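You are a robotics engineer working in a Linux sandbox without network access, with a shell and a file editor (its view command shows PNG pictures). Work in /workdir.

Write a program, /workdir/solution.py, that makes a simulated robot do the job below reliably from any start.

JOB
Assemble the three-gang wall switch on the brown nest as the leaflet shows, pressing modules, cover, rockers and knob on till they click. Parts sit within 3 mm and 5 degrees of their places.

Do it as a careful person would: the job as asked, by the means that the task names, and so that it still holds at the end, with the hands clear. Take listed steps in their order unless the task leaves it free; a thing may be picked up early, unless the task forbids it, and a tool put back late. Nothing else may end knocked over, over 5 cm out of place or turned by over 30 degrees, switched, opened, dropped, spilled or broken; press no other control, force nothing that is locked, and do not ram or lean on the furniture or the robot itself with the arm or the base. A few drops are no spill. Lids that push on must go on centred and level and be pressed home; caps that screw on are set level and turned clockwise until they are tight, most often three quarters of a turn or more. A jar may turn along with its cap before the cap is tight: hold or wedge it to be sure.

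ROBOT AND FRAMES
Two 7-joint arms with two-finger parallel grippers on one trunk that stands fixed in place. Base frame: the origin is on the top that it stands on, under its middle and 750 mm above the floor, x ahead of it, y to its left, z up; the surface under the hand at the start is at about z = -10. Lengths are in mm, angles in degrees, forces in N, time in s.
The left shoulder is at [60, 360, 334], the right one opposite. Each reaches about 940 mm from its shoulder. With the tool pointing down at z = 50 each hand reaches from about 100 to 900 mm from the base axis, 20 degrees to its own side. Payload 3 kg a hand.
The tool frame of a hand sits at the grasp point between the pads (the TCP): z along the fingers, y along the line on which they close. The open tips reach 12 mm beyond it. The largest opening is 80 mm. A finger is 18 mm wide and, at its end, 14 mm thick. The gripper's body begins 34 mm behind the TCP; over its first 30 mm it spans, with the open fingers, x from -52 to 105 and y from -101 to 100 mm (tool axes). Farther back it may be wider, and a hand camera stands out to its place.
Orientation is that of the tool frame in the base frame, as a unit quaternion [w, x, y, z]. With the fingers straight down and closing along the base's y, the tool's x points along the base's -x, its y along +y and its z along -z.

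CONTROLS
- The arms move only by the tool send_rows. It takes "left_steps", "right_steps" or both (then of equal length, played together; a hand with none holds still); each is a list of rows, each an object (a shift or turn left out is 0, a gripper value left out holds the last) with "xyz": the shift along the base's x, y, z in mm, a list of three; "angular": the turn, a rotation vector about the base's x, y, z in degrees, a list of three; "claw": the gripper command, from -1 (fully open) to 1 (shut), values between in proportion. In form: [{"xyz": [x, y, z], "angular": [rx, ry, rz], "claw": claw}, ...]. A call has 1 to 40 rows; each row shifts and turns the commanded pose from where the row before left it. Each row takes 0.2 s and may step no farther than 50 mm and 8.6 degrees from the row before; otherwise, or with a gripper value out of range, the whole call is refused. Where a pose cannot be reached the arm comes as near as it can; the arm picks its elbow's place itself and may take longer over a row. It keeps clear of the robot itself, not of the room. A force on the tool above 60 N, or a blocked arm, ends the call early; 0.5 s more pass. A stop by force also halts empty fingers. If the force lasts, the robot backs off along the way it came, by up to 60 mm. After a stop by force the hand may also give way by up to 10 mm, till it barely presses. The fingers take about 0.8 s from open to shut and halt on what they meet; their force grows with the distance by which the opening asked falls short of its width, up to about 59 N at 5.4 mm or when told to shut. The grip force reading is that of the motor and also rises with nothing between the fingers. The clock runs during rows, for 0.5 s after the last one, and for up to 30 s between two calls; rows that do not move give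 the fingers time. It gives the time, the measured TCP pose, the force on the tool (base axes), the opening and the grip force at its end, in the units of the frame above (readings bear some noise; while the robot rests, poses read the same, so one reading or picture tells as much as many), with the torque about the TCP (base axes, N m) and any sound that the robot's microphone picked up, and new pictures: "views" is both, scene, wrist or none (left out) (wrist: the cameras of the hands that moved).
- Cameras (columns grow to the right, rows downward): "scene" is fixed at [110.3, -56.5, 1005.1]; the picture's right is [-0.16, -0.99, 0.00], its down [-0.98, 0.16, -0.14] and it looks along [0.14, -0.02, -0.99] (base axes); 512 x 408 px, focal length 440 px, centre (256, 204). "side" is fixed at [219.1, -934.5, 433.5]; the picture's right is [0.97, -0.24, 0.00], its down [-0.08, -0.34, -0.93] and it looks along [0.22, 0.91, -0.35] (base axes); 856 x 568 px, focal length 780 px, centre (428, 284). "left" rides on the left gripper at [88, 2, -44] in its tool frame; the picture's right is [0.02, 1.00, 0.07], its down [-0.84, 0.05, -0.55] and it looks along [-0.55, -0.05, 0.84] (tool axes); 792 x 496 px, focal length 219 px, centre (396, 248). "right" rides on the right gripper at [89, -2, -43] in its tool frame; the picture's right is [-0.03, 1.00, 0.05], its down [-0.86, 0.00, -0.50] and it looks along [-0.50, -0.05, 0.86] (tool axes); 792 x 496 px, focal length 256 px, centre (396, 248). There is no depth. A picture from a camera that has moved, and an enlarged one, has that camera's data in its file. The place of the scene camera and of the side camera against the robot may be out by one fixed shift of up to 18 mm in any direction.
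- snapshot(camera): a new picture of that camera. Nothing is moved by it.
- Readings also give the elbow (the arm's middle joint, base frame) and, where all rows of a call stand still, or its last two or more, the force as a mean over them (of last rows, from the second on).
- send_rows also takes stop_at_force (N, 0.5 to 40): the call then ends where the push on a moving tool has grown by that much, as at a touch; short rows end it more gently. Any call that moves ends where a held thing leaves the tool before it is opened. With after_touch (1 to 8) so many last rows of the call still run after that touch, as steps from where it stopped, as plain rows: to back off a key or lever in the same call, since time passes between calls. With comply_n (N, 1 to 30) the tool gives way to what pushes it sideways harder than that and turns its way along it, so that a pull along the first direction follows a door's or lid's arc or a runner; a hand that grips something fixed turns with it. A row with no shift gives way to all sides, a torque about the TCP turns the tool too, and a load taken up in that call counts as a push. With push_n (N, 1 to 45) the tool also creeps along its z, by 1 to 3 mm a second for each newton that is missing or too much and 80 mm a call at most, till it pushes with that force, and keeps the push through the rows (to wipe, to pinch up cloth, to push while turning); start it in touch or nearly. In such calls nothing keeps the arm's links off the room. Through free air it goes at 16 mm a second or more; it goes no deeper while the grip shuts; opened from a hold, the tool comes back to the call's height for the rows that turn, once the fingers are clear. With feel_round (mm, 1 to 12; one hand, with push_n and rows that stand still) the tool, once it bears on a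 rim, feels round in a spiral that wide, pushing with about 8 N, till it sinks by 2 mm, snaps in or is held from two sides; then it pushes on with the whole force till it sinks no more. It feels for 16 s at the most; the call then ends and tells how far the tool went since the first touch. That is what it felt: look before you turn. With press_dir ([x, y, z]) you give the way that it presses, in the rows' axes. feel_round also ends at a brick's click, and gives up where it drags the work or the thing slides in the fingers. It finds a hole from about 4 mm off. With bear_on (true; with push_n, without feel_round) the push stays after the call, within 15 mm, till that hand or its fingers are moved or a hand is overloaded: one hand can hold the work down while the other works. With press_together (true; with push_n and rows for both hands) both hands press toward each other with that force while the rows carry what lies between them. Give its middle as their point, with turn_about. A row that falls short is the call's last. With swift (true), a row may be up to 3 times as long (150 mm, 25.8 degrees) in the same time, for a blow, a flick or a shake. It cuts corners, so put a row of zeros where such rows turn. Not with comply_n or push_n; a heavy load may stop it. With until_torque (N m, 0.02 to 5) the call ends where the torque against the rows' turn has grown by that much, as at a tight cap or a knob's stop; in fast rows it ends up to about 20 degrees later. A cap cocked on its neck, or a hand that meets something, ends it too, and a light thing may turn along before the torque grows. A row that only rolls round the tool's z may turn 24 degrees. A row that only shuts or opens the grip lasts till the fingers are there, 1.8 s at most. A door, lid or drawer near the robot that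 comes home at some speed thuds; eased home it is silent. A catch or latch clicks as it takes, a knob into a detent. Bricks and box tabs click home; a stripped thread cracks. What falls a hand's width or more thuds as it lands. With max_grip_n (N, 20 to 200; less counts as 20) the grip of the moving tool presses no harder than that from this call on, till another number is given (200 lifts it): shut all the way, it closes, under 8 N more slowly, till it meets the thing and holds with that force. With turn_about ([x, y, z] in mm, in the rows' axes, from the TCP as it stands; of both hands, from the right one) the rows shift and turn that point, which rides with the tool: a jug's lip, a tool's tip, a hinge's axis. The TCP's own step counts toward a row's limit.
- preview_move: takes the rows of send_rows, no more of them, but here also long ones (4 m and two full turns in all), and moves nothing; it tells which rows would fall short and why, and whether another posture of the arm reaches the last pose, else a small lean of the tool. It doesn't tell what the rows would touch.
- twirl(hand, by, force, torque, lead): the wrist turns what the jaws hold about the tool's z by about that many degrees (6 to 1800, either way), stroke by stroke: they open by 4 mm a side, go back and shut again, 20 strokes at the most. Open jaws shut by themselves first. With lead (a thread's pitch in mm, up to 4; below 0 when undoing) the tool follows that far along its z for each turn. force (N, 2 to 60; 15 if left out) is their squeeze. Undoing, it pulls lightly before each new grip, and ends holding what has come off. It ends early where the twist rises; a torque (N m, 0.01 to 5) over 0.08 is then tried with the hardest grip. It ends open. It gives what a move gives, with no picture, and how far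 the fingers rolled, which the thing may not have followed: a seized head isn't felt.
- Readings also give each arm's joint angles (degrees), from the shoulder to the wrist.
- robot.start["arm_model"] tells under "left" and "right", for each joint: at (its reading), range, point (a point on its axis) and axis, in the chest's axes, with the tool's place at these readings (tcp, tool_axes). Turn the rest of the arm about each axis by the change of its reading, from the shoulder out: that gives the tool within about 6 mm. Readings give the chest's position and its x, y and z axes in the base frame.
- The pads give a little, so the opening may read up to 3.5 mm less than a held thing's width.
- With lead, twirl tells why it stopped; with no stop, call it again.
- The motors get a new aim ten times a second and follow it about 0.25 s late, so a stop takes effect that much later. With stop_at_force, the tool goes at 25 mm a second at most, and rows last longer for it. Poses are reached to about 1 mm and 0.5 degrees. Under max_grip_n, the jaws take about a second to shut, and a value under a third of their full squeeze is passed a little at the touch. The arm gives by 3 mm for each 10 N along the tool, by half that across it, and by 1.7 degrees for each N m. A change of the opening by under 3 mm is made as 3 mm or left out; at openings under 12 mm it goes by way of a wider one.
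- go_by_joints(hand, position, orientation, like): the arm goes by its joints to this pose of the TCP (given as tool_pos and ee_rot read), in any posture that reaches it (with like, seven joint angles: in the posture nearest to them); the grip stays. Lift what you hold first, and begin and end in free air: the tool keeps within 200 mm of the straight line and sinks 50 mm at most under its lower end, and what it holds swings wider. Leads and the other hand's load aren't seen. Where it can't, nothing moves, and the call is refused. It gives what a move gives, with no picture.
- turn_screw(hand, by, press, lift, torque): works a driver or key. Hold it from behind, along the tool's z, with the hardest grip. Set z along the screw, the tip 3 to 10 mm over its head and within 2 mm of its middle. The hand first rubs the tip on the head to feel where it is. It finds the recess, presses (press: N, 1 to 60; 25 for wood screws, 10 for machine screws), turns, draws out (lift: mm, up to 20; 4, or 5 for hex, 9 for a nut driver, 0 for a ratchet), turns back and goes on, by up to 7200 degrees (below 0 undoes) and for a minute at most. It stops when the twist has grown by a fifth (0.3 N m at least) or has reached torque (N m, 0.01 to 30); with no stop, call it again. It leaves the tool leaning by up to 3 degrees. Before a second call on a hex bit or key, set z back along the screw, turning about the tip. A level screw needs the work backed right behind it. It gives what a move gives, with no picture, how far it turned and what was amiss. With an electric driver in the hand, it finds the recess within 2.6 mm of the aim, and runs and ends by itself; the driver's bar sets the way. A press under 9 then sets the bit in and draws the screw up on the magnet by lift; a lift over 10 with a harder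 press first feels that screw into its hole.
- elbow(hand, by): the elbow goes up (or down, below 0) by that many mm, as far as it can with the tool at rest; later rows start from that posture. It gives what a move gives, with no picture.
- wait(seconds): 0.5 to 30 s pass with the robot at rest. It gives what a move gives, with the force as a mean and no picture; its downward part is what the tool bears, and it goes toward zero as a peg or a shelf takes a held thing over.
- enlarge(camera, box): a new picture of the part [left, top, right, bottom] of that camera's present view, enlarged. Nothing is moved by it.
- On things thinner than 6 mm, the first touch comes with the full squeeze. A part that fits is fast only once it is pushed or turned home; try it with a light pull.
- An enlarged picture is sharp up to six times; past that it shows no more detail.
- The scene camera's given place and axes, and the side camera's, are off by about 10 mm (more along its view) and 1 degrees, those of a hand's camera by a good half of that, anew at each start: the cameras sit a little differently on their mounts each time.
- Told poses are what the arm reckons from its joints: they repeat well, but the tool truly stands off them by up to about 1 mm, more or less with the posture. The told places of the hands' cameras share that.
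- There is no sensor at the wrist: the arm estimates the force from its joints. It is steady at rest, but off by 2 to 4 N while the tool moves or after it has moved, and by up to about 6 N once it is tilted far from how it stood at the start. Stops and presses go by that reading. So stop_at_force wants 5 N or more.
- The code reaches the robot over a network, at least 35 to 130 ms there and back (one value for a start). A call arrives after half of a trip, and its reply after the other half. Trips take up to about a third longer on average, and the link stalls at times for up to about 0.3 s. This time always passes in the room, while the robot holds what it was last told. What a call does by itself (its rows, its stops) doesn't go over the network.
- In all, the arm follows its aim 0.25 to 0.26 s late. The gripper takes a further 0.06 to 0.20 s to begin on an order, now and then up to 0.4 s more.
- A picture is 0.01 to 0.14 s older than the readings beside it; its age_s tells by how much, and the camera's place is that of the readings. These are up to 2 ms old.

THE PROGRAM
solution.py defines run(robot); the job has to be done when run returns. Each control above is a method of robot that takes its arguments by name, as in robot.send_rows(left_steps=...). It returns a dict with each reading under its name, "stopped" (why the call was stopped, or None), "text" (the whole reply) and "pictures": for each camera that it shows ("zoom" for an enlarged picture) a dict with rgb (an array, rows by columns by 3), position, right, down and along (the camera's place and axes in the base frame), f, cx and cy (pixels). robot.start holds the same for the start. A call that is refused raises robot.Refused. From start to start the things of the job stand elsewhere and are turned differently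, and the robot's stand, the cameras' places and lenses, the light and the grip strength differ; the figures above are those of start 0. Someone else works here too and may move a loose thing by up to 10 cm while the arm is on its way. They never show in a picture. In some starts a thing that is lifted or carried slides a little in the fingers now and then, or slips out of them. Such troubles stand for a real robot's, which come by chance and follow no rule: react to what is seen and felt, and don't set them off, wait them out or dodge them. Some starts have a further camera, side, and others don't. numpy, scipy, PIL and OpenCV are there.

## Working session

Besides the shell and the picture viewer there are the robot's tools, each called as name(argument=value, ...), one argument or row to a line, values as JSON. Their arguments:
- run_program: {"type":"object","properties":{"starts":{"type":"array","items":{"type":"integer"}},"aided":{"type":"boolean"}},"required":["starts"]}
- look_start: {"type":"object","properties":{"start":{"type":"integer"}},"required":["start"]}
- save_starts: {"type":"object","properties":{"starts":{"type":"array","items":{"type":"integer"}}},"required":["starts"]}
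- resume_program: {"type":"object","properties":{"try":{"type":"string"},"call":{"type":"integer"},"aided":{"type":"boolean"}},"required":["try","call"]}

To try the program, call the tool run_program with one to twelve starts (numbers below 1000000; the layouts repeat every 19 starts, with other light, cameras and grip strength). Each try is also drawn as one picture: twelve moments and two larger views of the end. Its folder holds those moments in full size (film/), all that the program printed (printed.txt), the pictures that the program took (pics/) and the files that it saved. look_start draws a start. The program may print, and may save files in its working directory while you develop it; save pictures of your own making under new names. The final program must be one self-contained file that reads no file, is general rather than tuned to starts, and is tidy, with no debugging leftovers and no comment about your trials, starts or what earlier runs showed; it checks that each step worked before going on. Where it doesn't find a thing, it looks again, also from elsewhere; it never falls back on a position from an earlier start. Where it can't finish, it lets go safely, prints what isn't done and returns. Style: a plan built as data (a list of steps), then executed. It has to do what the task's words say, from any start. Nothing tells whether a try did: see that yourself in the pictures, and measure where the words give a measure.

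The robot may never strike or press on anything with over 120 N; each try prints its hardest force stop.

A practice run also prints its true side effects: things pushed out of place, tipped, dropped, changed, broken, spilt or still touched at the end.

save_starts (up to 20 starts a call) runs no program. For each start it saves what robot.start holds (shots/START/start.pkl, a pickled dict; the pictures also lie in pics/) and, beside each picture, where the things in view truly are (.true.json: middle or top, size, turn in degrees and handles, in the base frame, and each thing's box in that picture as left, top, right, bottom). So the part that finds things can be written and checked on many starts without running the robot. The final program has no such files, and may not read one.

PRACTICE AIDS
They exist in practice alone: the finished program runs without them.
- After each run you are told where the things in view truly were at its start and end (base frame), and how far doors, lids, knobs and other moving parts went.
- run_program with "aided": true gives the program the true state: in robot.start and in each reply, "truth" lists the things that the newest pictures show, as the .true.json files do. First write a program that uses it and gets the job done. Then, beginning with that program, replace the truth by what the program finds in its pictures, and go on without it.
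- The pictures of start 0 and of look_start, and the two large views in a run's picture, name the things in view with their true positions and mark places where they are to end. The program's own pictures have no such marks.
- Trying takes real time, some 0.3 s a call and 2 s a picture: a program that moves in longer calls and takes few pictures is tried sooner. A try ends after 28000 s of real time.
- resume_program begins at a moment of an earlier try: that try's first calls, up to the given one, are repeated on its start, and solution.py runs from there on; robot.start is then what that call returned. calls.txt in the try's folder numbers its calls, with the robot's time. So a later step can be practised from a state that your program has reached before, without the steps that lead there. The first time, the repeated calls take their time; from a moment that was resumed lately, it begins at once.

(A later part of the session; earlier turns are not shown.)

```bash
cd /workdir && cat src/i_scout.py src/j_job.py z_debug.py
```

```text
# ----------------------------------------------------------------------------------------------
# Looking for things, and reading the leaflet
# ----------------------------------------------------------------------------------------------

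SURE = 0.3      # the least product of edge and colour match at which a thing counts as seen
OVERVIEWS = [pointing((380, y, 380), 0, 28) for y in (-460, -200, 60)]
STATIONS = [(340, -200), (340, 60), (340, -460), (340, 320), (200, -660), (520, -300), (520, 150),
            (150, -100), (150, 150), (450, -660), (300, 600)]

# Where the leaflet draws the three slots, left to right: the modules' tops and fronts in its
# third panel, and the finished switch from above.
MODULE_TOPS = np.array([(39.3, 218), (51.5, 214.5), (63.3, 210)])
MODULE_FRONTS = np.array([(34, 204.7), (45.7, 200.7), (57.3, 197.3)])
FROM_ABOVE = np.array([(136.7, 63.7), (151.3, 63.7), (166.3, 63.7)])
MODULE_LOOKS = {"light module": ((MODULE_TOPS, "black"), (MODULE_FRONTS, "black")),
                "dimmer module": ((MODULE_TOPS, "white"), (MODULE_FRONTS, "blue")),
                "heater module": ((MODULE_TOPS, "orange"), (MODULE_FRONTS, "orange"))}
CAP_LOOKS = {"white rocker": ((FROM_ABOVE + (0, 3.5), "white"), (FROM_ABOVE - (0, 3.5), "white")),
             "red rocker": ((FROM_ABOVE + (0, 8), "red"), (FROM_ABOVE - (0, 8), "red")),
             "knob": ((FROM_ABOVE + (0, 2.5), "amber"), (FROM_ABOVE - (0, 2.5), "tan"))}


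def on_leaflet(places):
    return apply(LEAFLET_FACE, np.insert(np.reshape(places, (-1, 2)).astype(float), 2, 0, 1))


def spot_leaflet(views, table):
    """The rough pose of the big white board that leans back, facing the robot."""
    inner = on_leaflet(lattice(np.linspace(-195, 195, 9), np.linspace(12, 260, 6)))
    outer = np.vstack([on_leaflet(lattice([-226, 226], np.linspace(12, 240, 6))),
                       on_leaflet(lattice(np.linspace(-195, 195, 9), [-20]))])
    points = np.vstack([inner, outer])
    weights = np.concatenate([np.full(len(inner), 1 / len(inner)), np.full(len(outer), -1 / len(outer))])
    pixels = lattice(*(np.arange(0.0, length, 4) for length in views[0].size))
    maps = [cv2.blur((likeness(view, pixels)["white"] - 0.5) * unscreened(view, pixels), (3, 3)) for view in views]
    tries = lattice(np.arange(250, 800, 25), np.arange(-600, 601, 25), np.arange(-140, -39, 10), [1.0]).reshape(-1, 4)
    random = np.random.default_rng(0)
    for scatter in (1, 0.5, 0.25, 0):
        flat = (points[:, 0] + 1j * points[:, 1]) * tries[:, 3:] * np.exp(1j * np.radians(tries[:, 2:3]))
        world = np.stack([flat.real + tries[:, :1], flat.imag + tries[:, 1:2], table + points[:, 2] * tries[:, 3:]], -1)
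        score = sum(ndimage.map_coordinates(white, np.moveaxis(view.project(world) / 4, -1, 0), order=0) @ weights
                    for white, view in zip(maps, views))
        tries = np.repeat(tries[np.argsort(-score)[:20]], 60, 0) + scatter * random.normal(0, [12, 12, 4, 0.04], (1200, 4))
    x, y, yaw, _ = tries.mean(0)
    return shift(x, y, table) @ turn(z=yaw)


def read_order(view, pose, looks):
    """Which of the named parts the leaflet shows in which slot, left to right; None if that is not clear."""
    slides = lattice(np.arange(-4, 5), np.arange(-4, 5)).reshape(-1, 1, 2)
    patch = lattice(np.linspace(-3, 3, 5), np.linspace(-1.5, 1.5, 5)).reshape(-1, 2)

    def match(place, colour):
        pixels = view.project(apply(pose, on_leaflet(place + slides + patch)))
        return likeness(view, pixels)[colour].reshape(len(slides), -1).mean(1)

    fits = {(name, slot): sum(match(places[slot], colour) for places, colour in marks)
            for name, marks in looks.items() for slot in range(3)}
    (best, order), (second, _), *_ = sorted(((sum(fits[name, slot] for slot, name in enumerate(order)).max(), order)
                                             for order in itertools.permutations(looks)), reverse=True)
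    return order if best > 2 and best > second + 0.3 else None


class Scout:
    """Keeps what is known of the bench in step with what the hands' cameras show."""

    def __init__(self, arms):
        self.arms, self.bench = arms, arms.bench

    def view(self, but=None, points=None, margin=0.0):
        view = self.arms.active.look(points, margin)
        view.screens += self.bench.fixtures() + self.bench.small_things(but)
        return view

    def look_from(self, place, distance, yaws=(0, -50, 50, -100, 100), tilts=(30, 45)):
        """Takes a camera to that distance from a place, looking down on it."""
        mount = self.arms.active.mount
        poses = [pointing(place, yaw, tilt) @ shift(*-apply(mount, [0, 0, distance])) for yaw in yaws for tilt in tilts]
        self.arms.go_to_any(poses, np.linspace(0, 2, len(poses)))

    def survey(self):
        """Finds the leaflet and the bare mat from high over everything."""
        hand, bench, views = self.arms.active, self.bench, []
        for pose in OVERVIEWS:
            hand.move(pose, within=5)
            views.append(hand.look())
            bench.note_bare_mat(views[-1])
        self.overviews = views
        self.fit_leaflet(views, spot_leaflet(views, bench.table))

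    def fit_leaflet(self, views, pose):
        leaflet = self.bench.leaflet
        pose = shift(z=self.bench.table - pose[2, 3]) @ rigid(pose)
        leaflet.pose, _ = max((fit_pose(views, leaflet.shape, pose @ grow(size), (18, 18, 0, 0, 0, 4, 4), 28)
                               for size in (0.93, 1.0, 1.07)), key=lambda fit: fit[1])
        self.bench.map_ground()

    def read_leaflet(self):
        """The modules and the parts that go on them, each from left to right."""
        leaflet = self.bench.leaflet
        for across, tilt in ((0, -10), (70, -5), (-50, -15), (110, 0)):
            place = apply(leaflet.pose, [across, 0, 0]) + [0, 0, 350]
            self.arms.go_to_any([pointing(place, heading(leaflet.pose[:3, 1]) + yaw, tilt) for yaw in (0, -20, 20)],
                                np.array([0, 2, 2]))
            hand = self.arms.active
            self.fit_leaflet([*self.overviews, hand.look(apply(leaflet.pose, leaflet.shape.points), 25)], leaflet.pose)
            modules, caps = (read_order(hand.look(apply(leaflet.pose, on_leaflet(places)), 25), leaflet.pose, looks)
                             for places, looks in ((MODULE_TOPS, MODULE_LOOKS), (FROM_ABOVE, CAP_LOOKS)))
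            if modules and caps and modules.index("dimmer module") == caps.index("knob"):
                return modules, caps
        raise Trouble("the leaflet could not be read")

    def judge(self, view, thing, poses, spread, reach):
        """The best fit from any of these poses, with how well its edges and colours match."""
        fits = [fit_pose([view], thing.shape, pose, spread, reach) for pose in poses]
        return max(((quality * agreement(view, thing.shape, pose), pose) for pose, quality in fits),
                   key=lambda fit: fit[0], default=(0, None))

    def recognise(self, thing, place):
        """The likeliest pose of a thing that lies near a place, with how well it matches."""
        bench, shape = self.bench, thing.shape
        slack = 0.5 * shape.radius + 4
        view = self.view(thing, place[None], shape.radius + slack)
        levels = [bench.table] + [bench.table + STAND_TOP] * (thing.name == "grid frame")
        poses = [shape.resting(turn(z=yaw) @ turn(x=x, y=y) @ grow(bench.size), view.on_level(view.project(place), level + 8), level)
                 for level in levels for x, y in thing.rests
                 for yaw in range(0, 360 // thing.folds if (x + y) % 180 == 0 else 360, 12)]
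        matches = sorted(match_colours(view, shape, poses, slack), key=lambda match: -match[0])
        likely = []
        for score, pose in matches:
            if score > max(0.35, 0.8 * matches[0][0]) and all(
                    norm(turn_between(rigid(pose), rigid(other))) > 20 or abs(pose[2, 3] - other[2, 3]) > 5 for other in likely):
                likely.append(pose)
        free_size = 7 if thing is bench.nest else 0
        return self.judge(view, thing, likely[:8], (4, 4, 0, 0, 0, 10, free_size), 4 + shape.radius / 10)

    def search_here(self, things, centre, reach):
        """Looks for the things within reach of a place that the camera has in view."""
        bench = self.bench
        view = self.view()
        bench.note_bare_mat(view)
        places = lattice(*(np.arange(-reach, reach, 2.0) + middle for middle in centre[:2]), [bench.table + 12])[:, :, 0]
        pixels = view.project(places)
        seen, clear = likeness(view, pixels), unscreened(view, pixels)
        for thing in things:
            open_to_view = cv2.erode(clear.astype(np.float32), disc(1))
            cells = []
            for colour in thing.badge:
                found = patches(seen[colour] * open_to_view, (1 - seen["mat"]) * open_to_view, thing.shape.radius / 2)
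                cells += [cell for cell in found[:3] if all(norm(np.subtract(cell, other)) > 4 for other in cells)]
            for cell in cells:
                score, pose = self.recognise(thing, places[cell])
                if score > SURE:
                    thing.pose = pose
                    thing.last_place = thing.middle
                    clear &= render(view, thing.shape, pose, pixels) < 0
                    break

    def find(self, *wanted):
        """Looks for things, first near where they were, then all over the bench."""
        bench = self.bench
        lookouts = [(thing.last_place, distance, yaws) for thing in wanted if thing.last_place is not None
                    for distance, yaws in ((260, (0, -40, 40)), (320, (80, -80, 130, -130)))]
        lookouts += [(station, 450, (0, -50, 50, -100, 100)) for station in STATIONS]
        for place, distance, yaws in lookouts:
            missing = [thing for thing in wanted if thing.pose is None]
            if not missing:
                return
            with suppress(Trouble):
                self.look_from([*place[:2], bench.table], distance, yaws)
                self.search_here(missing, place, 0.62 * distance)

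    def check(self, thing, spread=(7, 7, 0, 0, 0, 7, 0), reach=9):
        """Measures a thing anew from close by; forgets its pose if it is not there."""
        view = self.view(thing, apply(thing.pose, thing.shape.points), reach + 2)
        score, pose = self.judge(view, thing, [thing.pose], spread, reach)
        thing.last_place = thing.middle
        thing.pose = pose if score > SURE else None
        return thing.pose is not None


# ----------------------------------------------------------------------------------------------
# The job
# ----------------------------------------------------------------------------------------------

COVER_SEAT, ROCKER_SEAT, KNOB_SEAT = GRID_TOP - 3.9, GRID_TOP + 3.75, GRID_TOP + 10.75
ATTEMPTS = 10


@dataclass(frozen=True)
class Step:
    part: str
    slot: int       # -1 is left, 1 is right
    height: float   # of the part's seat over the nest's foot
    entry: float    # how far over its seat the part begins to engage
    guide: str      # the thing by which it is lined up


def make_plan(modules, caps):
    """The leaflet's steps, given the modules and the parts on them from left to right."""
    return [Step("grid frame", 0, BAR_TOP, 5, "nest"),
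            *(Step(modules[slot + 1], slot, GRID_TOP, 18.2, "grid frame") for slot in (0, 1, -1)),
            Step("cover frame", 0, COVER_SEAT, 10, "grid frame"),
            *(Step(name, caps.index(name) - 1, ROCKER_SEAT, 6, "cover frame")
              for name in ("red rocker", "white rocker")),
            Step("knob", caps.index("knob") - 1, KNOB_SEAT, 9, "cover frame")]


class Job:
    def __init__(self, robot):
        self.link = Link(robot)
        self.arms = Arms(self.link)
        self.bench, self.scout, self.planner = self.arms.bench, Scout(self.arms), Planner(self.arms)
        self.load = None

    def get_ready(self):
        """Calibrates the cameras high over the bench, maps it and feels for the table's height."""
        for hand in self.arms.hands:
            hand.move(shift(-30, 0, 390 - hand.pose[2, 3]) @ hand.pose, within=5)
        for hand in self.arms.hands:
            for yaw in (0, 30, -30):
                hand.move(pointing(hand.shoulder + [340, 0, 46], yaw, 55), within=5)
                if hand.calibrate():
                    break
            else:
                raise Trouble(f"the {hand.side} camera does not show its fingers")
        self.arms.left.move(self.arms.left.parking, within=5)
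        self.scout.survey()
        self.feel_table()

    def feel_table(self):
        bench = self.bench
        room = ndimage.distance_transform_edt(bench.bare) * CELL * COARSE
        cost = norm(COARSE_PLACES - [350, -100]) + 10 * np.maximum(60 - room, 0)
        spots = COARSE_PLACES.reshape(-1, 2)[np.argsort(cost, None)[:600:20]]
        self.arms.go_to_any([pointing((*spot, bench.table + TIP + 50)) for spot in spots], np.linspace(0, 2, len(spots)))
        hand = self.arms.active
        hand.move(shift(z=-32) @ hand.pose)
        if not hand.feel_toward(shift(z=-40) @ hand.pose, 2, 6):
            raise Trouble("the table was not felt")
        bench.table = hand.pose[2, 3] - TIP - 0.4
        hand.rise(50)

    def find_things(self):
        bench, scout = self.bench, self.scout
        nest, grid = bench.nest, bench.things["grid frame"]
        scout.find(nest)
        if nest.pose is None:
            raise Trouble("the nest was not found")
        bench.map_ground()
        scout.look_from(nest.middle, 230, tilts=(20, 35))
        view = scout.view(nest, apply(nest.pose, nest.shape.points), 10)
        _, nest.pose = scout.judge(view, nest, [nest.pose, nest.pose @ turn(z=180)], (6, 6, 0, 0, 0, 3, 3), 8)
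        bench.size = size_of(nest.pose)
        scout.find(*bench.things.values())
        if grid.pose is not None:
            under = shift(*grid.middle[:2], bench.table) @ turn(z=heading(grid.pose[:3, 0]))
            bench.stand.pose = under
        bench.map_ground()

    def seat(self, step):
        return rigid(self.bench.nest.pose @ shift(step.slot * SLOT_PITCH, 0, step.height))

    def misfit(self, step):
        """How far the part lies beside its seat and over it, and by how much it is turned from it."""
        part, seat = self.bench.things[step.part], self.seat(step)
        offset = apply(inv(seat), part.pose[:3, 3])
        return norm(offset[:2]), offset[2], min(norm(turn_between(alike, rigid(part.pose))) for alike in part.alike(seat))

    def carry_out(self, step):
        part = self.bench.things[step.part]
        for _ in range(ATTEMPTS):
            try:
                if part.pose is None:
                    self.scout.find(part)
                if part.pose is None:
                    break
                move = self.reach_for(part, self.seat(step))
                self.pick(part, move)
                self.put(part, move, step)
                if move.to_seat and self.press_home(part, step):
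                    return
            except Trouble as trouble:
                print(f"{part.name}: {trouble}; trying again")
                self.recover(part)
        raise Trouble(f"the {part.name} could not be fitted")

    def reach_for(self, part, seat):
        """Brings a hand over the part, sees that it still lies there and returns the move to make."""
        for _ in range(4):
            move, way = self.planner.next_move(part, seat)
            move.hand.move(*way)
            move.hand.set_opening(move.grip.width + 2 * PLAY)
            before = part.pose
            if not self.scout.check(part):
                raise Trouble("it is not where it was")
            if apart(rigid(before), rigid(part.pose)) < 1.5:
                return replace(move, take=rigid(part.pose) @ move.grip.hold)
        raise Trouble("it cannot be measured well")

    def pick(self, part, move):
        hand = move.hand
        hand.move(shift(z=max(apply(part.pose, part.shape.points)[:, 2].max() + TIP + 4 - move.take[2, 3], 0)) @ move.take,
                  within=0.7)
        if hand.feel_toward(move.take, 4, 7):
            if hand.pose[2, 3] > move.take[2, 3] + 3:
                raise Trouble("the fingers met something")
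            hand.rise(1)
        hand.set_opening(0)
        if not -3.5 < hand.opening - move.grip.width < 2:
            raise Trouble(f"the fingers closed to {hand.opening:.0f} mm instead of {move.grip.width:.0f}")
        self.load = replace(move.grip, hold=inv(rigid(part.pose)) @ hand.pose)
        part.pose = None

    def measure_hold(self, part, view, spread, reach):
        """Sees how the part sits in the fingers."""
        hand = self.arms.active
        if hand.opening < self.load.width - 3.5:
            raise Trouble("it has slipped from the grip")
        tool, held = view.pose @ inv(hand.mount), inv(self.load.hold) @ grow(self.bench.size)
        change, quality = align([(view, part.shape, lambda by: tool @ nudge(np.eye(4), by) @ held)], spread, reach)
        if quality < 0.35:
            raise Trouble("it does not show in the fingers")
        self.load.hold = inv(rigid(nudge(np.eye(4), change) @ held))
        return tool @ nudge(np.eye(4), change) @ held

    def put(self, part, move, step):
        hand, bench, goal = move.hand, self.bench, move.goal
        relief = bench.relief()
        hover = hover_height(part, goal, bench.size, relief)
        way = self.arms.way_to(hand, shift(z=hover) @ goal @ self.load.hold, [goal @ self.load.hold],
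                               [load_points(part, self.load.hold, bench.size)])
        if way is None:
            raise Trouble("there is no way to carry it")
        hand.move(*way)
        guide = bench.things[step.guide]
        entry = step.entry * bench.size + 2 if move.to_seat else 4
        for look in range(4):
            points = apply(hand.pose, load_points(part, self.load.hold, bench.size))
            if move.to_seat:
                points = np.vstack([points, apply(guide.pose, guide.shape.points)])
            view = self.scout.view(guide, points, 6)
            held = self.measure_hold(part, view, (7, 1.5, 7, 2, 12, 2, 0), 9)
            if move.to_seat:
                view.screens.append((part.shape, held))
                seen, quality = fit_pose([view], guide.shape, guide.pose, (3, 3, 2, 0, 0, 2, 0), 4)
                goal = seen @ inv(guide.pose) @ move.goal if quality > 0.35 else move.goal
            gap = release_gaps((move.goal @ self.load.hold)[None], self.load.width, relief)[0]
            over = shift(z=max(entry, gap + 1)) @ goal @ self.load.hold
            if norm((over - hand.pose)[:2, 3]) < 0.35 and apart(over, hand.pose) < 1:
                break
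            hand.move(shift(z=max(hand.pose[2, 3] - over[2, 3], 0)) @ over, over, pace=10, within=0.4)
        release = shift(z=gap) @ goal @ self.load.hold
        hand.feel_toward(shift(z=release[2, 3] - hand.pose[2, 3]) @ hand.pose, 2, 14 if move.to_seat else 7)
        hand.set_opening(self.load.width + 2 * PLAY)
        self.load = None
        part.pose = move.goal @ grow(bench.size) if move.to_seat else self.planner.settled(part, goal)
        part.last_place = part.middle
        hand.rise(30)

    def press_home(self, part, step):
        bench, seat = self.bench, self.seat(step)
        pose = part.pose
        self.scout.check(part, (3, 3, 6, 6, 6, 3, 0), 6)
        part.pose = pose
        if not part.pushes:
            return True
        around, others = bench.relief(), bench.relief(part)
        options = []
        for rank, push in enumerate(part.pushes):
            fingers = finger_points(push.opening * bench.size)
            for yaw, side in itertools.product((0, 180), (-1, 1)):
                tool = seat @ pointing((side * push.offset, 0, 0), push.yaw + yaw)
                tool = shift(z=-around.headroom(apply(tool, fingers), 0)) @ tool
                if others.headroom(apply(tool, fingers), 0) > 0.3:
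                    options.append((tool, push.opening * bench.size, rank))
        tools, openings, ranks = zip(*options)
        self.arms.active.set_opening(openings[0])
        index = self.arms.go_to_any(tools, np.array(ranks), step.entry + 5)
        hand, clicks = self.arms.active, self.link.clicks
        hand.set_opening(openings[index])
        hand.feel_toward(shift(z=-6) @ tools[index], 3, 6)
        for force in (12, 22, 32, 39, 45):
            hand.send([{}] * 4, push_n=force)
            if self.link.clicks > clicks:
                break
        hand.rise(45)
        self.scout.check(part, (3, 3, 6, 6, 6, 3, 0), 6)
        part.pose = pose
        return True

    def recover(self, part):
        hand = self.arms.active
        if self.load is not None:
            part.pose, part.last_place, self.load = None, hand.pose[:3, 3], None
        hand.set_opening(hand.opening + 2 * PLAY)
        hand.rise(30)


def run(robot):
    job = Job(robot)
    try:
        job.get_ready()
        plan = make_plan(*job.scout.read_leaflet())
        job.find_things()
        for step in plan:
            job.carry_out(step)
    except Trouble as trouble:
        print(f"Not done: {trouble}")
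    job.arms.park()


# ---- debug tail (not part of the final program)
import pickle as _pk, time as _tm, builtins as _bi, traceback as _tb
np.set_printoptions(precision=1,suppress=True,linewidth=200)
_T0=_tm.time();_F=open('debug.txt','w');_V=[];_FITS=[];_J=[];_SUM=[]
def _log(*a): _bi.print('%4.0f'%(_tm.time()-_T0),*a,file=_F,flush=True)
def print(*a): _log('PRINT',*a);_SUM.append('!'+' '.join(map(str,a))[:110])
def _wrap(owner,name,after):
    f=owner[name] if isinstance(owner,dict) else getattr(owner,name)
    def g(*a,**k):
        r=f(*a,**k);after(r,*a,**k);return r
    owner.__setitem__(name,g) if isinstance(owner,dict) else setattr(owner,name,g)
def _p(T): return 'None' if T is None else '%s yaw%.1f tilt%.1f'%(T[:3,3],heading(T[:3,1])-90,np.degrees(np.arccos(np.clip(rigid(T)[2,2],-1,1))))
def _tp(T): return '%s yaw%.0f tilt%.0f'%(T[:3,3],heading(T[:3,1])-90,np.degrees(np.arcsin(np.clip(T[2,0],-1,1))))
def _look(v,h,*a,**k): v.id=len(_V);_V.append(dict(jpg=cv2.imencode('.png',v.rgb)[1],pose=v.pose,focal=v.focal,centre=v.centre,cast=v.cast,mat=v.mat,tool=h.pose,width=h.opening,side=h.side))
_wrap(Hand,'look',_look)
def _name(shape):
    for t in([*_J[0].bench.things.values(),_J[0].bench.stand,_J[0].bench.leaflet] if _J else []):
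        if t.shape is shape: return t.name
    return [k for k,v in globals().items() if v is shape][0]
def _align(r,sights,spread,reach):
    v,sh,f=sights[-1];n=_name(sh)
    _FITS.append(dict(view=v.id,name=n,pose=f(r[0]),start=f(0*r[0]),q=r[1],screens=[(_name(s),p) for s,p in v.screens],spread=spread,reach=reach))
    if _tb.extract_stack(limit=4)[0].name!='judge': _log('   fit#%d v%d'%(len(_FITS)-1,v.id),n,'q%.2f'%r[1],r[0])
_wrap(globals(),'align',_align)
def _judge(r,s,v,t,poses,*a):
    k=[i for i in range(len(_FITS)-len(poses),len(_FITS)) if np.allclose(_FITS[i]['pose'],r[1])] if len(poses) else []
    _log('  judge',_tb.extract_stack(limit=3)[0].name,t.name,'v%d'%v.id,'%.2f'%r[0],*(['fit#%d q%.2f'%(k[0],_FITS[k[0]]['q']),_p(r[1]),'d',(r[1]-_FITS[k[0]]['start'])[:3,3]] if k else []))
_wrap(Scout,'judge',_judge)
def _call(r,s,c,**k):
    if c=='preview_move' and 'every row is in reach' not in r['text']: _log('  preview',r['text'][:260])
    if c in('send_rows','go_by_joints','elbow','wait'):
        h='left' if 'left_steps' in k or k.get('hand')=='left' else 'right';rows=k.get(h+'_steps',[]);o={a:b for a,b in k.items() if a not in(h+'_steps','max_grip_n')}
        _log('   ',c[:4],h[0],len(rows),o or '','t%.0f'%r['clock'],r[h+'_tool_pos'],'F',r[h+'_ft_force'],'w',r[h+'_width'],('q %s'%np.round(r[h+'_joint angles']).astype(int)) if len(rows)>8 or not rows else '',r.get('heard') or '',('STOP '+r['stopped'][:120]) if r['stopped'] else '')
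        if r.get('heard'): _SUM.append(str(r['heard'])+str(k.get('push_n','')))
_wrap(Link,'call',_call)
_wrap(Job,'__init__',lambda r,j,*a:_J.append(j))
_wrap(Job,'feel_table',lambda r,j:_log('TABLE',j.bench.table))
_wrap(Job,'find_things',lambda r,j:(_log('SIZE',j.bench.size),_SUM.append('table %.1f size %.3f'%(j.bench.table,j.bench.size)),[_log('FOUND',t.name,_p(t.pose)) for t in j.bench.things.values()]))
_wrap(globals(),'read_order',lambda r,*a:(_log('ORDER',r),_SUM.append(''.join(n[0] for n in r or '?'))))
def _nm(r,s,part,seat,*a):
    m=r[0];_log('MOVE',part.name,m.hand.side,'seat' if m.to_seat else 'DETOUR','cost %.1f'%m.cost,'w%.0f'%m.grip.width,'take',_tp(m.take),'put',_tp(m.goal@m.grip.hold),len(r[1]))
_wrap(Planner,'next_move',_nm)
_wrap(Job,'pick',lambda r,j,p,m:_SUM.append(p.name[:4]+':'+m.hand.side[0].upper()+('' if m.to_seat else '~')))
_wrap(Job,'carry_out',lambda r,j,s:_log('DONE',s.part))
_run=run
def run(robot):
    try: _run(robot)
    finally:
        b=_J[0].bench
        _pk.dump(dict(views=_V,fits=_FITS,ground=b.ground.astype(np.float16),table=b.table,size=b.size,nest=b.nest.pose,leaflet=b.leaflet.pose,stand=b.stand.pose),open('log.pkl','wb'))
        _bi.print(' '.join(_SUM),'| %.0f s'%(_tm.time()-_T0))
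```

```bash
cd /workdir && ls runs/015_start5 && wc runs/015_start5/debug.txt && cut -c1-200 runs/015_start5/debug.txt | head -230
```

```text
calls.txt
debug.txt
film
film.png
log.pkl
pics
printed.txt
solution.py
  407  7312 38511 runs/015_start5/debug.txt
   1     send l 3  t1 [595.2, 181.7, 390.5] F [1.1, 0.5, -1.0] w 80.0   
   1     send r 5  t3 [465.0, -233.8, 389.8] F [0.8, -2.6, -0.7] w 80.0   
   2     send l 9  t5 [400.6, 359.9, 379.8] F [-0.5, -0.2, -0.5] w 80.0 q [  2  -1  -2 115   0 121   0]  
   5     send l 2  t8 [400.7, 359.8, 379.7] F [-0.5, -0.1, -0.5] w 30.0   
   5    fit#0 v2 FINGER q0.59 [-1.3 -4.5 -3.8 -0.1  0.2 -0.4  0. ]
   7     send r 8  t11 [400.3, -360.0, 380.8] F [1.2, 0.6, -0.2] w 80.0   
   9     send r 2  t15 [400.3, -359.8, 380.6] F [1.1, 0.5, -0.3] w 30.0   
  10    fit#1 v6 FINGER q0.57 [-2.8  0.7  0.6 -0.2  0.6  0.3  0. ]
  12     send l 10  t18 [249.4, 620.6, 379.6] F [0.2, 0.4, -0.1] w 30.0 q [-24 -48 -24 150 -18  76   8]  
  13     send r 5  t20 [379.2, -460.5, 379.9] F [-0.5, -1.1, -1.9] w 30.0   
  15     send r 9  t22 [380.4, -199.0, 379.9] F [0.6, -1.5, 0.9] w 30.0 q [  8 -18  11 128  12  97  17]  
  16     send r 9  t25 [379.4, 59.6, 380.2] F [-0.2, -2.2, -1.4] w 30.0 q [ 20   7  26 102  17  91  44]  
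  18    fit#2 v10 leaflet q0.65 [  0.3 -14.1   0.    0.    0.   -0.1   5.3]
  18    fit#3 v10 leaflet q0.65 [  0.4 -14.2   0.    0.    0.   -0.1  -2. ]
  18    fit#4 v10 leaflet q0.71 [ -0.1 -34.    0.    0.    0.   -0.1   0.3]
  20     send r 19  t30 [460.1, -154.5, 52.4] F [-0.2, -0.1, 0.5] w 30.0 q [ 16  19   9 146 -12  16  36]  
  20     send r 2  t31 [460.3, -154.8, 19.2] F [-0.9, -1.1, -0.1] w 30.0   
  21     send r 21 {'stop_at_force': 6} t33 [460.5, -155.0, 11.4] F [-0.8, -0.3, 0.5] w 30.0 q [ 19  26   6 143 -15  11  38]  STOP stopped in row 7 (right hand): the force on the tool changed by as mu
  22     send r 3  t34 [461.0, -154.7, 61.7] F [1.6, -1.3, -1.0] w 30.0   
  22 TABLE -0.9399999999999992
  23     send r 14  t38 [527.5, -109.5, 339.7] F [2.0, -1.2, -2.7] w 30.0 q [ 15  -8  14 128  -3  50  32]  
  24    fit#5 v11 leaflet q0.57 [-3.  21.8  0.   0.   0.  -0.1  1.4]
  24    fit#6 v11 leaflet q0.64 [-3.   0.1  0.   0.   0.   0.1  4.6]
  24    fit#7 v11 leaflet q0.64 [-3.   0.1  0.   0.   0.   0.1 -2.3]
  25 ORDER ('light module', 'dimmer module', 'heater module')
  25 ORDER ('white rocker', 'knob', 'red rocker')
  26     send r 9  t41 [398.1, -192.2, 366.1] F [2.0, -1.0, -0.2] w 30.0 q [ 13 -13   7 126  11  95  18]  
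  28   judge recognise nest v15 0.61 fit#8 q0.62 [341.4 -42.7  -0.9] yaw-269.9 tilt0.0 d [-2.1  2.2  0. ]
  30     send r 13  t46 [369.8, -36.1, 168.9] F [-0.2, -1.6, -0.7] w 30.0 q [ 23   6  19 136  14  55  32]  
  31   judge find_things nest v16 0.65 fit#11 q0.67 [342.1 -42.5  -0.9] yaw-89.9 tilt0.0 d [0.7 0.2 0. ]
  32     send r 5  t48 [397.8, -36.7, 176.4] F [0.1, -0.3, -1.5] w 30.0   
  34   judge recognise grid frame v18 0.35 fit#13 q0.59 [281.6 127.1  11.1] yaw-270.0 tilt0.0 d [ 1.2 -2.8  0. ]
  35   judge recognise dimmer module v19 0.60 fit#20 q0.65 [ 278.6 -136.3    9.8] yaw21.9 tilt87.0 d [0.8 0.2 0. ]
  36   judge recognise heater module v20 0.57 fit#21 q0.62 [230.6 -84.5   9.8] yaw-246.8 tilt87.0 d [-0.1  0.5  0. ]
  38   judge recognise light module v21 0.00
  38   judge recognise light module v22 0.00
  40   judge recognise knob v23 0.17 fit#29 q0.28 [302.3  70.2   9.1] yaw88.7 tilt87.0 d [0.2 1.7 0. ]
  41   judge recognise knob v24 0.15 fit#37 q0.23 [264.7  70.2   9.1] yaw88.4 tilt87.0 d [0.5 0.8 0. ]
  42   judge recognise knob v25 0.27 fit#45 q0.31 [274.8 105.1   9.1] yaw-179.1 tilt87.0 d [-0.3 -0.3  0. ]
  43   judge recognise white rocker v26 0.12 fit#60 q0.21 [291.4  72.9   9.7] yaw89.8 tilt87.0 d [1.8 2.7 0. ]
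  44   judge recognise white rocker v27 0.34 fit#62 q0.42 [285.5 112.    9.7] yaw-90.0 tilt87.0 d [3.9 2.3 0. ]
  46     send r 14  t57 [343.6, 14.2, 235.9] F [0.1, -3.1, -1.3] w 30.0 q [ 30  11  28 119 -16  81 -14]  
  48   judge recognise light module v29 0.00
  49   judge recognise knob v30 0.67 fit#69 q0.69 [ 494.3 -112.6   -0.9] yaw24.6 tilt0.0 d [-0.3  0.3  0. ]
  51     send r 14  t61 [398.0, -190.8, 365.7] F [0.6, 0.2, 0.9] w 30.0 q [ 10 -13  10 126  12  96  18]  
  53   judge recognise light module v32 0.34 fit#73 q0.42 [ 355.8 -320.3    9.8] yaw-249.6 tilt87.0 d [-0.   0.2  0. ]
  55   judge recognise red rocker v33 0.63 fit#79 q0.69 [ 447.8 -333.8   -0.9] yaw-227.2 tilt0.0 d [0.4 0.6 0. ]
  56     send r 13  t66 [398.9, 67.8, 366.3] F [1.2, -0.1, 0.7] w 30.0 q [23 12 23 98 16 92 44]  
  59   judge recognise cover frame v35 0.62 fit#86 q0.67 [466.9 212.3  -0.9] yaw-259.1 tilt0.0 d [ 0.3 -1.8  0. ]
  59 SIZE 0.9510091411268847
  59 FOUND nest [342.1 -42.5  -0.9] yaw-89.9 tilt0.0
  59 FOUND cover frame [466.9 212.3  -0.9] yaw-259.1 tilt0.0
  59 FOUND grid frame [281.6 127.1  11.1] yaw-270.0 tilt0.0
  59 FOUND dimmer module [ 278.6 -136.3    9.8] yaw21.9 tilt87.0
  59 FOUND heater module [230.6 -84.5   9.8] yaw-246.8 tilt87.0
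  59 FOUND light module [ 355.8 -320.3    9.8] yaw-249.6 tilt87.0
  59 FOUND red rocker [ 447.8 -333.8   -0.9] yaw-227.2 tilt0.0
  59 FOUND knob [ 494.3 -112.6   -0.9] yaw24.6 tilt0.0
  59 FOUND white rocker [285.5 112.    9.7] yaw-90.0 tilt87.0
  59 MOVE grid frame right seat cost 2.0 w17 take [310.9 127.2  17.3] yaw-270 tilt0 put [371.4 -42.4  37. ] yaw-270 tilt0 14
  61     send r 15  t71 [310.6, 126.4, 56.0] F [0.4, -2.0, 0.7] w 30.0 q [ 34  32  26 126 -29  29  -7]  
  61     send r 2  t72 [310.7, 126.4, 56.0] F [0.4, -1.9, 0.7] w 25.1   
  62   judge check grid frame v36 0.37 fit#87 q0.42 [282.7 127.1  11.1] yaw89.9 tilt0.0 d [ 1.2 -0.1  0. ]
  62     send r 2  t74 [311.4, 127.3, 31.4] F [-0.1, -1.4, -0.7] w 25.1   
  63     send r 4 {'stop_at_force': 7} t75 [313.0, 126.7, 16.9] F [0.4, -1.4, 0.4] w 25.1   
  64     send r 2  t77 [312.9, 126.7, 16.9] F [0.4, -1.4, 0.4] w 16.6   
  66     send r 12  t80 [372.2, -43.0, 50.5] F [1.2, 0.1, -0.4] w 16.6 q [ 16  21  24 145 -30  18 -23]  
  67    fit#88 v37 grid frame q0.55 [-0.3 -0.9 -0.1  0.3  0.1  0.3  0. ]
  67    fit#89 v37 nest q0.57 [ 0.8  0.2  0.5  0.   0.  -0.   0. ]
  68     send r 3  t81 [372.2, -42.4, 43.8] F [0.8, -0.1, -0.7] w 16.6   
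  69     send r 1  t82 [372.2, -42.4, 43.8] F [0.8, -0.1, -0.6] w 16.6   
  69     send r 1  t83 [371.5, -43.5, 44.0] F [1.0, -0.2, -0.9] w 16.6   
  70     send r 1  t84 [373.4, -42.8, 43.3] F [1.2, -1.3, -0.1] w 16.6   
  71    fit#90 v38 grid frame q0.57 [-0.  -0.   0.  -0.  -0.1  0.   0. ]
  71    fit#91 v38 nest q0.56 [ 0.4  0.3  0.3  0.   0.  -0.   0. ]
  71     send r 3  t85 [372.0, -42.5, 43.3] F [1.1, -1.2, -1.1] w 16.6   
  72     send r 1  t86 [370.9, -43.2, 44.6] F [0.9, -1.5, -1.8] w 16.6   
  73     send r 1  t87 [372.4, -42.5, 43.2] F [0.1, -1.3, -1.2] w 16.6   
  73     send r 1  t88 [371.3, -43.1, 44.0] F [-0.1, -0.1, -1.2] w 16.6   
  74    fit#92 v39 grid frame q0.58 [ 0. -0. -0.  0.  0. -0.  0.]
  74    fit#93 v39 nest q0.56 [ 0.9  0.3  0.2  0.   0.  -0.1  0. ]
  75     send r 3  t89 [371.9, -42.9, 43.4] F [1.2, 0.0, -0.7] w 16.6   
  76    fit#94 v40 grid frame q0.57 [-0. -0.  0. -0. -0.  0.  0.]
  76    fit#95 v40 nest q0.56 [ 0.5  0.1  0.3  0.   0.  -0.1  0. ]
  77     send r 4 {'stop_at_force': 14} t91 [372.2, -43.2, 37.3] F [0.1, -0.1, 0.8] w 16.6   
  78     send r 2  t92 [372.2, -43.2, 37.2] F [0.2, -0.4, 0.4] w 23.7   
  78     send r 2  t93 [371.9, -43.0, 66.7] F [0.5, -1.1, -1.0] w 23.7   
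  79   judge check grid frame v41 0.40 fit#96 q0.69 [343.1 -42.5  30.8] yaw-269.8 tilt0.6 d [ 1.1 -0.1  0. ]
  79 DONE grid frame
  83     send r 29  t101 [250.2, -618.8, 380.4] F [-0.2, -1.1, -0.9] w 23.7 q [-50 -44  -3 150  -2  73  -6]  
  84 MOVE dimmer module left DETOUR cost -0.1 w45 take [ 282.1 -134.9   13.2] yaw22 tilt-0 put [ 279.2 -157.2   13.2] yaw-45 tilt-0 35
  86     send l 36  t109 [282.7, -134.3, 51.7] F [0.3, -0.1, 1.3] w 30.0 q [ 38  31  26 126 -29  28 108]  
  87     send l 2  t110 [282.6, -134.2, 51.6] F [0.0, -0.2, 1.0] w 52.0   
  88   judge check dimmer module v42 0.76 fit#97 q0.80 [ 279.9 -136.     9.8] yaw22.1 tilt87.0 d [1.3 0.3 0. ]
  88     send l 2  t112 [282.7, -134.5, 36.6] F [-0.1, 0.4, 1.6] w 52.0   
  88     send l 1  t112 [284.2, -134.8, 36.7] F [-0.4, 0.7, 1.4] w 52.0   
  89     send l 1  t113 [283.1, -134.8, 36.6] F [0.3, 0.3, 1.6] w 52.0   
  89     send l 6 {'stop_at_force': 7} t115 [283.7, -134.4, 13.0] F [-0.1, 0.7, 1.2] w 52.0   
  90     send l 2  t117 [283.7, -134.5, 13.1] F [0.1, 0.8, 1.4] w 45.4   
  94     send l 15  t120 [279.2, -157.0, 26.3] F [-0.5, 0.7, 0.9] w 45.4 q [ 36  39  29 120 -38  30  48]  
  95    fit#98 v43 dimmer module q0.80 [ 0.5 -0.  -0.6  0.1  0.1  0.   0. ]
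  96     send l 3  t122 [279.9, -157.6, 16.6] F [-1.2, 0.9, 0.7] w 45.4   
  97     send l 1  t123 [279.3, -157.6, 16.3] F [-1.1, 1.1, 0.6] w 45.4   
  97     send l 1  t124 [279.3, -157.6, 16.1] F [-1.0, 1.0, 0.5] w 45.4   
  98     send l 1  t124 [280.4, -157.9, 17.0] F [-1.7, 1.0, 0.2] w 45.4   
  99    fit#99 v44 dimmer module q0.78 [-0. -0. -0. -0.  0. -0.  0.]
 100     send l 3  t126 [279.2, -157.9, 17.0] F [-1.3, 0.8, 0.4] w 45.4   
 100     send l 1  t127 [279.2, -157.9, 15.7] F [-1.3, 0.3, 0.3] w 45.4   
 101     send l 1  t127 [280.4, -157.8, 17.0] F [-1.5, -0.4, -0.2] w 45.4   
 101     send l 1  t128 [279.2, -157.9, 16.9] F [-1.1, -0.6, 0.1] w 45.4   
 102    fit#100 v45 dimmer module q0.78 [ 0. -0. -0.  0. -0.  0.  0.]
 103     send l 3  t130 [279.8, -157.3, 15.9] F [-1.4, -0.3, 0.3] w 45.4   
 104     send l 1  t130 [279.7, -157.1, 16.4] F [-0.5, -0.9, 0.2] w 45.4   
 105     send l 1  t131 [279.8, -158.2, 16.2] F [-1.1, 0.5, 0.8] w 45.4   
 105     send l 1  t132 [279.8, -158.2, 16.2] F [-1.1, 0.4, 0.7] w 45.4   
 106    fit#101 v46 dimmer module q0.78 [-0.  0. -0.  0. -0. -0.  0.]
 107     send l 3  t133 [280.0, -157.2, 17.0] F [0.3, 0.1, 0.4] w 45.4   
 108     send l 1  t134 [279.4, -158.0, 16.8] F [0.0, 1.3, 0.4] w 45.4   
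 108     send l 1  t135 [278.7, -157.0, 16.3] F [-0.2, -0.1, 0.5] w 45.4   
 109     send l 1  t136 [279.6, -157.9, 16.6] F [0.7, 0.2, 0.4] w 45.4   
 110     send l 3 {'stop_at_force': 7} t137 [279.7, -158.1, 12.8] F [0.2, 0.2, 3.1] w 45.4   
 111     send l 2  t138 [279.8, -158.2, 11.9] F [0.0, -0.1, 2.2] w 51.4   
 111     send l 2  t139 [280.4, -157.9, 42.1] F [-0.4, 0.6, -1.3] w 51.4   
 111 MOVE dimmer module left seat cost 2.3 w45 take [ 280.1 -158.1   13.4] yaw-225 tilt-24 put [342.1 -45.9  40.7] yaw-90 tilt63 26
 114     send l 27  t146 [280.1, -158.2, 52.0] F [-1.5, -0.7, -0.1] w 51.4 q [  12   67   63  100  -49   76 -131]  
 114   judge check dimmer module v47 0.72 fit#102 q0.78 [ 276.4 -154.9    9.8] yaw-44.8 tilt87.0 d [-0.1 -0.4  0. ]
 115     send l 2  t147 [280.3, -158.2, 35.3] F [-2.0, -1.1, 0.0] w 51.4   
 115     send l 1  t148 [280.1, -159.2, 37.1] F [-1.4, -0.4, -1.7] w 51.4   
 116     send l 1  t148 [279.9, -157.9, 36.9] F [-1.2, -0.4, -1.6] w 51.4   
 117     send l 6 {'stop_at_force': 7} t151 [279.7, -158.1, 14.2] F [-1.2, 0.5, 0.8] w 51.4   STOP stopped in row 6 (left hand): the force on the tool changed by as much as was asked; the commanded po
 117     send l 1  t151 [279.9, -158.6, 15.5] F [-1.6, -0.6, -0.6] w 51.4   
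 118     send l 2  t153 [279.9, -158.5, 15.4] F [-1.7, -0.7, -0.5] w 45.4   
 123     send l 25  t158 [342.1, -47.5, 70.8] F [1.3, 0.7, -0.4] w 45.4 q [ 40  56  32  87 -41 111  -3]  
 125    fit#103 v48 dimmer module q0.68 [ 1.1  0.4 -1.2 -0.7  0.4 -1.1  0. ]
 125    fit#104 v48 grid frame q0.75 [0.9 0.  0.1 0.  0.  0.3 0. ]
 126     send l 4  t160 [342.9, -47.2, 59.1] F [2.1, -0.1, 0.4] w 45.4   
 127     send l 1  t161 [343.4, -47.4, 58.9] F [0.7, -0.1, 0.6] w 45.4   
 128     send l 1  t162 [343.0, -47.2, 58.2] F [0.4, -0.1, 0.4] w 45.4   
 128     send l 1  t162 [342.8, -47.2, 58.1] F [0.2, -0.7, 0.6] w 45.4   
 129    fit#105 v49 dimmer module q0.74 [ 0.4  0.1 -0.3 -0.3 -0.1 -0.6  0. ]
 129    fit#106 v49 grid frame q0.77 [ 0.9 -0.1  0.2  0.   0.   0.4  0. ]
 131     send l 3  t164 [342.2, -47.6, 58.0] F [0.0, -0.2, 1.0] w 45.4   
 131     send l 1  t165 [342.3, -47.6, 58.0] F [-0.1, -0.3, 1.0] w 45.4   
 132     send l 1  t165 [342.6, -46.7, 58.5] F [-0.2, -0.7, 0.7] w 45.4   
 133     send l 1  t166 [342.5, -47.9, 58.4] F [0.3, -0.4, 0.2] w 45.4   
 134    fit#107 v50 dimmer module q0.74 [-0.1 -0.   0.1 -0.1  0.1 -0.   0. ]
 134    fit#108 v50 grid frame q0.76 [0.9 0.2 0.  0.  0.  0.3 0. ]
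 135     send l 3  t168 [342.9, -46.2, 58.3] F [-0.2, -1.4, -0.6] w 45.4   
 136     send l 1  t168 [342.8, -47.4, 57.9] F [0.6, -1.3, -0.2] w 45.4   
 137     send l 1  t169 [342.8, -47.5, 58.0] F [0.6, -1.3, -0.1] w 45.4   
 138     send l 1  t170 [341.9, -46.3, 58.0] F [0.9, -1.6, 0.5] w 45.4   
 138    fit#109 v51 dimmer module q0.77 [ 0.1  0.  -0.1  0.  -0.1 -0.1  0. ]
 139    fit#110 v51 grid frame q0.71 [1.  0.4 0.1 0.  0.  0.5 0. ]
 140     send l 3  t172 [342.6, -47.3, 57.8] F [0.9, -0.2, 0.7] w 45.4   
 141     send l 1  t172 [343.1, -46.4, 58.0] F [1.2, -0.7, 0.4] w 45.4   
 141     send l 1  t173 [342.8, -46.2, 57.7] F [1.5, -0.9, 0.6] w 45.4   
 142     send l 1  t174 [342.9, -47.3, 59.2] F [0.6, -0.6, -0.4] w 45.4   
 144     send l 5 {'stop_at_force': 14} t176 [343.2, -47.4, 52.2] F [1.4, -0.2, -0.4] w 45.4   STOP stopped in row 5 (left hand): the force on the tool changed by as much as was asked; the commanded p
 145     send l 2  t177 [342.1, -47.4, 52.4] F [1.2, -0.2, 0.4] w 51.4   
 146     send l 2  t178 [343.0, -47.0, 82.4] F [-1.3, -0.4, -0.6] w 51.4   
 147   judge check dimmer module v52 0.00 fit#111 q0.63 [344.  -42.6  46. ] yaw-269.0 tilt1.7 d [ 2.  -0.1 10.6]
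 148     send l 2  t181 [342.4, -47.2, 81.9] F [-1.2, -0.2, -0.6] w 11.4   
 149     send l 11  t184 [342.5, -42.2, 80.5] F [0.3, -0.8, 1.7] w 11.4 q [  1  29  49 136 -45  32  -4]  
 150     send l 10 {'stop_at_force': 6} t186 [341.8, -42.3, 66.4] F [1.0, 0.5, 1.0] w 11.4 q [  4  31  46 135 -47  31  -2]  STOP stopped in row 7 (left hand): the force on the tool changed by as much 
 151     send l 4 {'push_n': 12} t187 [343.1, -43.0, 64.0] F [-1.3, 2.9, 10.7] w 11.5   
 153     send l 4 {'push_n': 22} t188 [342.9, -42.8, 63.1] F [-3.2, 6.2, 21.9] w 11.5   
 154     send l 4 {'push_n': 32} t190 [343.2, -42.5, 58.2] F [-1.8, 6.8, 27.8] w 11.5  snap 
 155     send l 3  t191 [342.7, -42.1, 93.8] F [-0.1, 0.1, -1.7] w 11.4   
 156   judge check dimmer module v53 0.00 fit#112 q0.76 [343.1 -42.6  36.5] yaw-269.7 tilt0.6 d [ 1.1 -0.1  1.1]
 156 DONE dimmer module
 157 MOVE heater module left DETOUR cost 2.1 w26 take [221.1 -93.6  13.8] yaw-157 tilt0 put [228.4 -83.9  13.8] yaw-135 tilt0 11
 158     send l 12  t195 [221.4, -93.4, 51.7] F [1.0, -0.8, 1.8] w 11.4 q [  9  41  55 133 -58  40 -48]  
 158     send l 2  t196 [221.5, -93.3, 51.6] F [1.0, -0.9, 1.7] w 32.4   
 159   judge check heater module v54 0.60 fit#113 q0.82 [232.  -84.    9.8] yaw-246.6 tilt87.0 d [1.4 0.4 0. ]
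 159     send l 2  t197 [221.5, -93.4, 35.9] F [0.6, -0.3, 1.3] w 32.4   
 160     send l 1  t198 [222.8, -93.3, 35.9] F [0.3, -0.3, 1.6] w 32.4   
 161     send l 6 {'stop_at_force': 7} t200 [223.0, -93.4, 13.9] F [-0.8, -0.9, 2.0] w 32.4   
 162     send l 2  t202 [223.0, -93.4, 14.0] F [-0.8, -0.9, 2.1] w 25.1   
 163     send l 7  t204 [229.3, -83.9, 27.1] F [-0.2, 0.6, 0.4] w 25.1   
 164    fit#114 v55 heater module q0.72 [-0.5  0.3 -0.2 -0.1  0.2  0.   0. ]
 165     send l 3  t205 [229.0, -83.1, 18.0] F [-0.3, 1.1, 0.7] w 25.1   
 165    fit#115 v56 heater module q0.77 [-0.  -0.  -0.   0.1 -0.  -0.   0. ]
 166     send l 3 {'stop_at_force': 7} t207 [228.6, -83.1, 14.4] F [0.2, 0.7, 1.1] w 25.1   
 167     send l 2  t208 [228.5, -83.1, 14.4] F [0.1, 1.0, 0.9] w 31.9   
 167     send l 2  t209 [228.5, -82.9, 43.7] F [-1.5, -0.2, -1.1] w 31.9   
 167 MOVE heater module left seat cost 2.4 w45 take [230.3 -68.3  13.3] yaw-45 tilt-21 put [342.1 -67.6  40.5] yaw-90 tilt66 15
 169     send l 16  t213 [231.1, -69.0, 51.4] F [-0.6, 0.4, 0.8] w 31.9 q [  44   23   16  139 -103   10  114]  
 169     send l 2  t214 [231.1, -69.0, 51.3] F [-0.6, 0.5, 0.7] w 52.0   
 170   judge check heater module v57 0.63 fit#116 q0.77 [233.5 -72.    9.8] yaw-225.2 tilt87.0 d [-0.3 -0.1  0. ]
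 170     send l 2  t216 [230.2, -68.0, 35.6] F [0.2, 0.0, 1.2] w 52.0   
 171     send l 1  t216 [229.9, -69.1, 36.8] F [-0.1, 0.5, 0.7] w 52.0   
 171     send l 1  t217 [230.3, -67.9, 36.0] F [-0.6, 0.4, 0.5] w 52.0   
 172     send l 6 {'stop_at_force': 7} t219 [229.6, -68.9, 14.1] F [-0.8, 0.1, 1.7] w 52.0   STOP stopped in row 6 (left hand): the force on the tool changed by as much as was asked; the commanded pos
 172     send l 1  t220 [229.8, -68.8, 15.2] F [-0.8, -0.2, 1.2] w 52.0   
 173     send l 2  t222 [229.7, -68.8, 15.1] F [-0.9, -0.4, 1.2] w 44.9   
 175     send l 18  t224 [282.7, -68.4, 82.2] F [-0.7, -0.3, -1.4] w 25.2 q [ 13  36  50 124 -34  59  20]  STOP stopped in row 9 (left hand): the held thing left the tool; the commanded pose is now th
 175 PRINT heater module: stopped in row 9 (left hand): the held thing left the tool; the commanded pose is now the measured one; trying again
 175     send l 2  t226 [282.7, -68.4, 82.2] F [-0.4, -0.3, -1.2] w 31.2   
 176     send l 2  t227 [283.1, -67.9, 111.7] F [0.3, -0.2, -0.9] w 31.2   
 177     send l 12  t230 [322.4, -78.9, 170.7] F [-2.0, -0.4, -2.2] w 31.2 q [  2  27  53 121   3  60  52]  
 179   judge recognise heater module v59 0.53 fit#117 q0.64 [253.  -47.5   7.4] yaw-239.2 tilt180.0 d [ 0.3 -0.4  0. ]
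 181 MOVE heater module left DETOUR cost 4.2 w18 take [253.  -47.5  12.2] yaw31 tilt0 put [237.  -43.   12.2] yaw0 tilt0 9
 182     send l 10  t235 [252.6, -47.4, 49.8] F [0.3, -0.1, 0.6] w 31.2 q [ 42  21  18 145 -22  17 112]  
 182     send l 2  t236 [252.6, -47.4, 49.8] F [0.4, -0.3, 0.6] w 24.1   
 183   judge check heater module v60 0.50 fit#125 q0.77 [253.8 -47.    7.4] yaw-239.2 tilt180.0 d [0.8 0.5 0. ]
 184     send l 2  t237 [253.5, -46.8, 41.1] F [0.3, 0.3, 1.0] w 24.1   
 184     send l 8 {'stop_at_force': 7} t239 [253.9, -46.7, 12.4] F [-0.4, -0.2, 1.2] w 24.1   
 185     send l 2  t240 [253.8, -46.7, 12.4] F [-0.3, 0.0, 1.3] w 20.2   
 185 PRINT heater module: the fingers closed to 20 mm instead of 18; trying again
 186     send l 2  t242 [253.9, -46.8, 12.5] F [-0.2, -0.3, 1.6] w 26.2   
 186     send l 2  t243 [253.5, -46.7, 42.0] F [-0.5, -0.7, -0.7] w 26.2   
 188 MOVE heater module left DETOUR cost 4.2 w18 take [253.8 -47.   12.2] yaw31 tilt0 put [237.  -43.   12.2] yaw0 tilt0 4
 189     send l 5  t245 [253.9, -47.0, 50.5] F [-1.2, -0.6, -2.2] w 26.2   
 189     send l 2  t246 [253.9, -47.0, 50.3] F [-1.2, -0.6, -2.2] w 23.2   
 190   judge check heater module v61 0.02 fit#126 q0.05 [265.2 -47.2   7.4] yaw-238.8 tilt180.0 d [11.4 -0.1  0. ]
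 190 PRINT heater module: it is not where it was; trying again
 191     send l 2  t248 [253.9, -47.0, 50.2] F [-1.1, -0.6, -2.2] w 29.2   
 191     send l 2  t249 [253.7, -46.9, 80.2] F [-0.3, -0.1, -1.2] w 29.2   
 193     send l 9  t251 [294.8, -56.7, 170.4] F [-0.5, -0.1, -1.0] w 29.2 q [ 32  13  22 128  22  60  39]  
 195   judge recognise heater module v63 0.05 fit#130 q0.13 [389.3 -69.5   9.8] yaw-163.9 tilt87.0 d [-2.9 -4.5  0. ]
 197     send l 13  t256 [249.0, -85.6, 230.8] F [0.1, -0.9, 0.9] w 29.2 q [ 40  16  31 113 -12  84  -3]  
 199   judge recognise heater module v65 0.14 fit#136 q0.17 [ 234.8 -155.4    9.8] yaw-68.1 tilt87.0 d [-0.9  0.5  0. ]
 201   judge recognise heater module v66 0.13 fit#146 q0.18 [ 290.  -198.5    9.8] yaw-64.4 tilt87.0 d [0.5 4.9 0. ]
 203     send l 14  t261 [371.3, -217.4, 359.1] F [-0.7, -0.4, 0.0] w 29.2 q [40 32 21 71 14 94 58]  
 206   judge recognise heater module v68 0.23 fit#157 q0.28 [ 500.6 -180.6    7.4] yaw-246.2 tilt180.0 d [-2.7 -0.1  0. ]
 208   judge recognise heater module v69 0.21 fit#163 q0.29 [ 497.4 -262.3    7.4] yaw12.9 tilt180.0 d [-3.4 -0.8  0. ]
 209     send l 13  t267 [369.5, 41.8, 359.8] F [-0.3, -1.5, 0.5] w 29.2 q [ 23  -5  14 118  19  91  33]  
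 211   judge recognise heater module v71 0.70 fit#171 q0.74 [111.6 -69.5   9.8] yaw-153.4 tilt87.0 d [-1.8  1.8  0. ]
 213 MOVE heater module left DETOUR cost 0.8 w45 take [109.4 -70.6  13.4] yaw27 tilt24 put [ 296.1 -167.9   13.4] yaw45 tilt24 17
 214     send l 18  t273 [110.0, -69.4, 50.9] F [0.2, 0.1, 0.2] w 29.2 q [ 46  22  36 148  51  14  55]  
```

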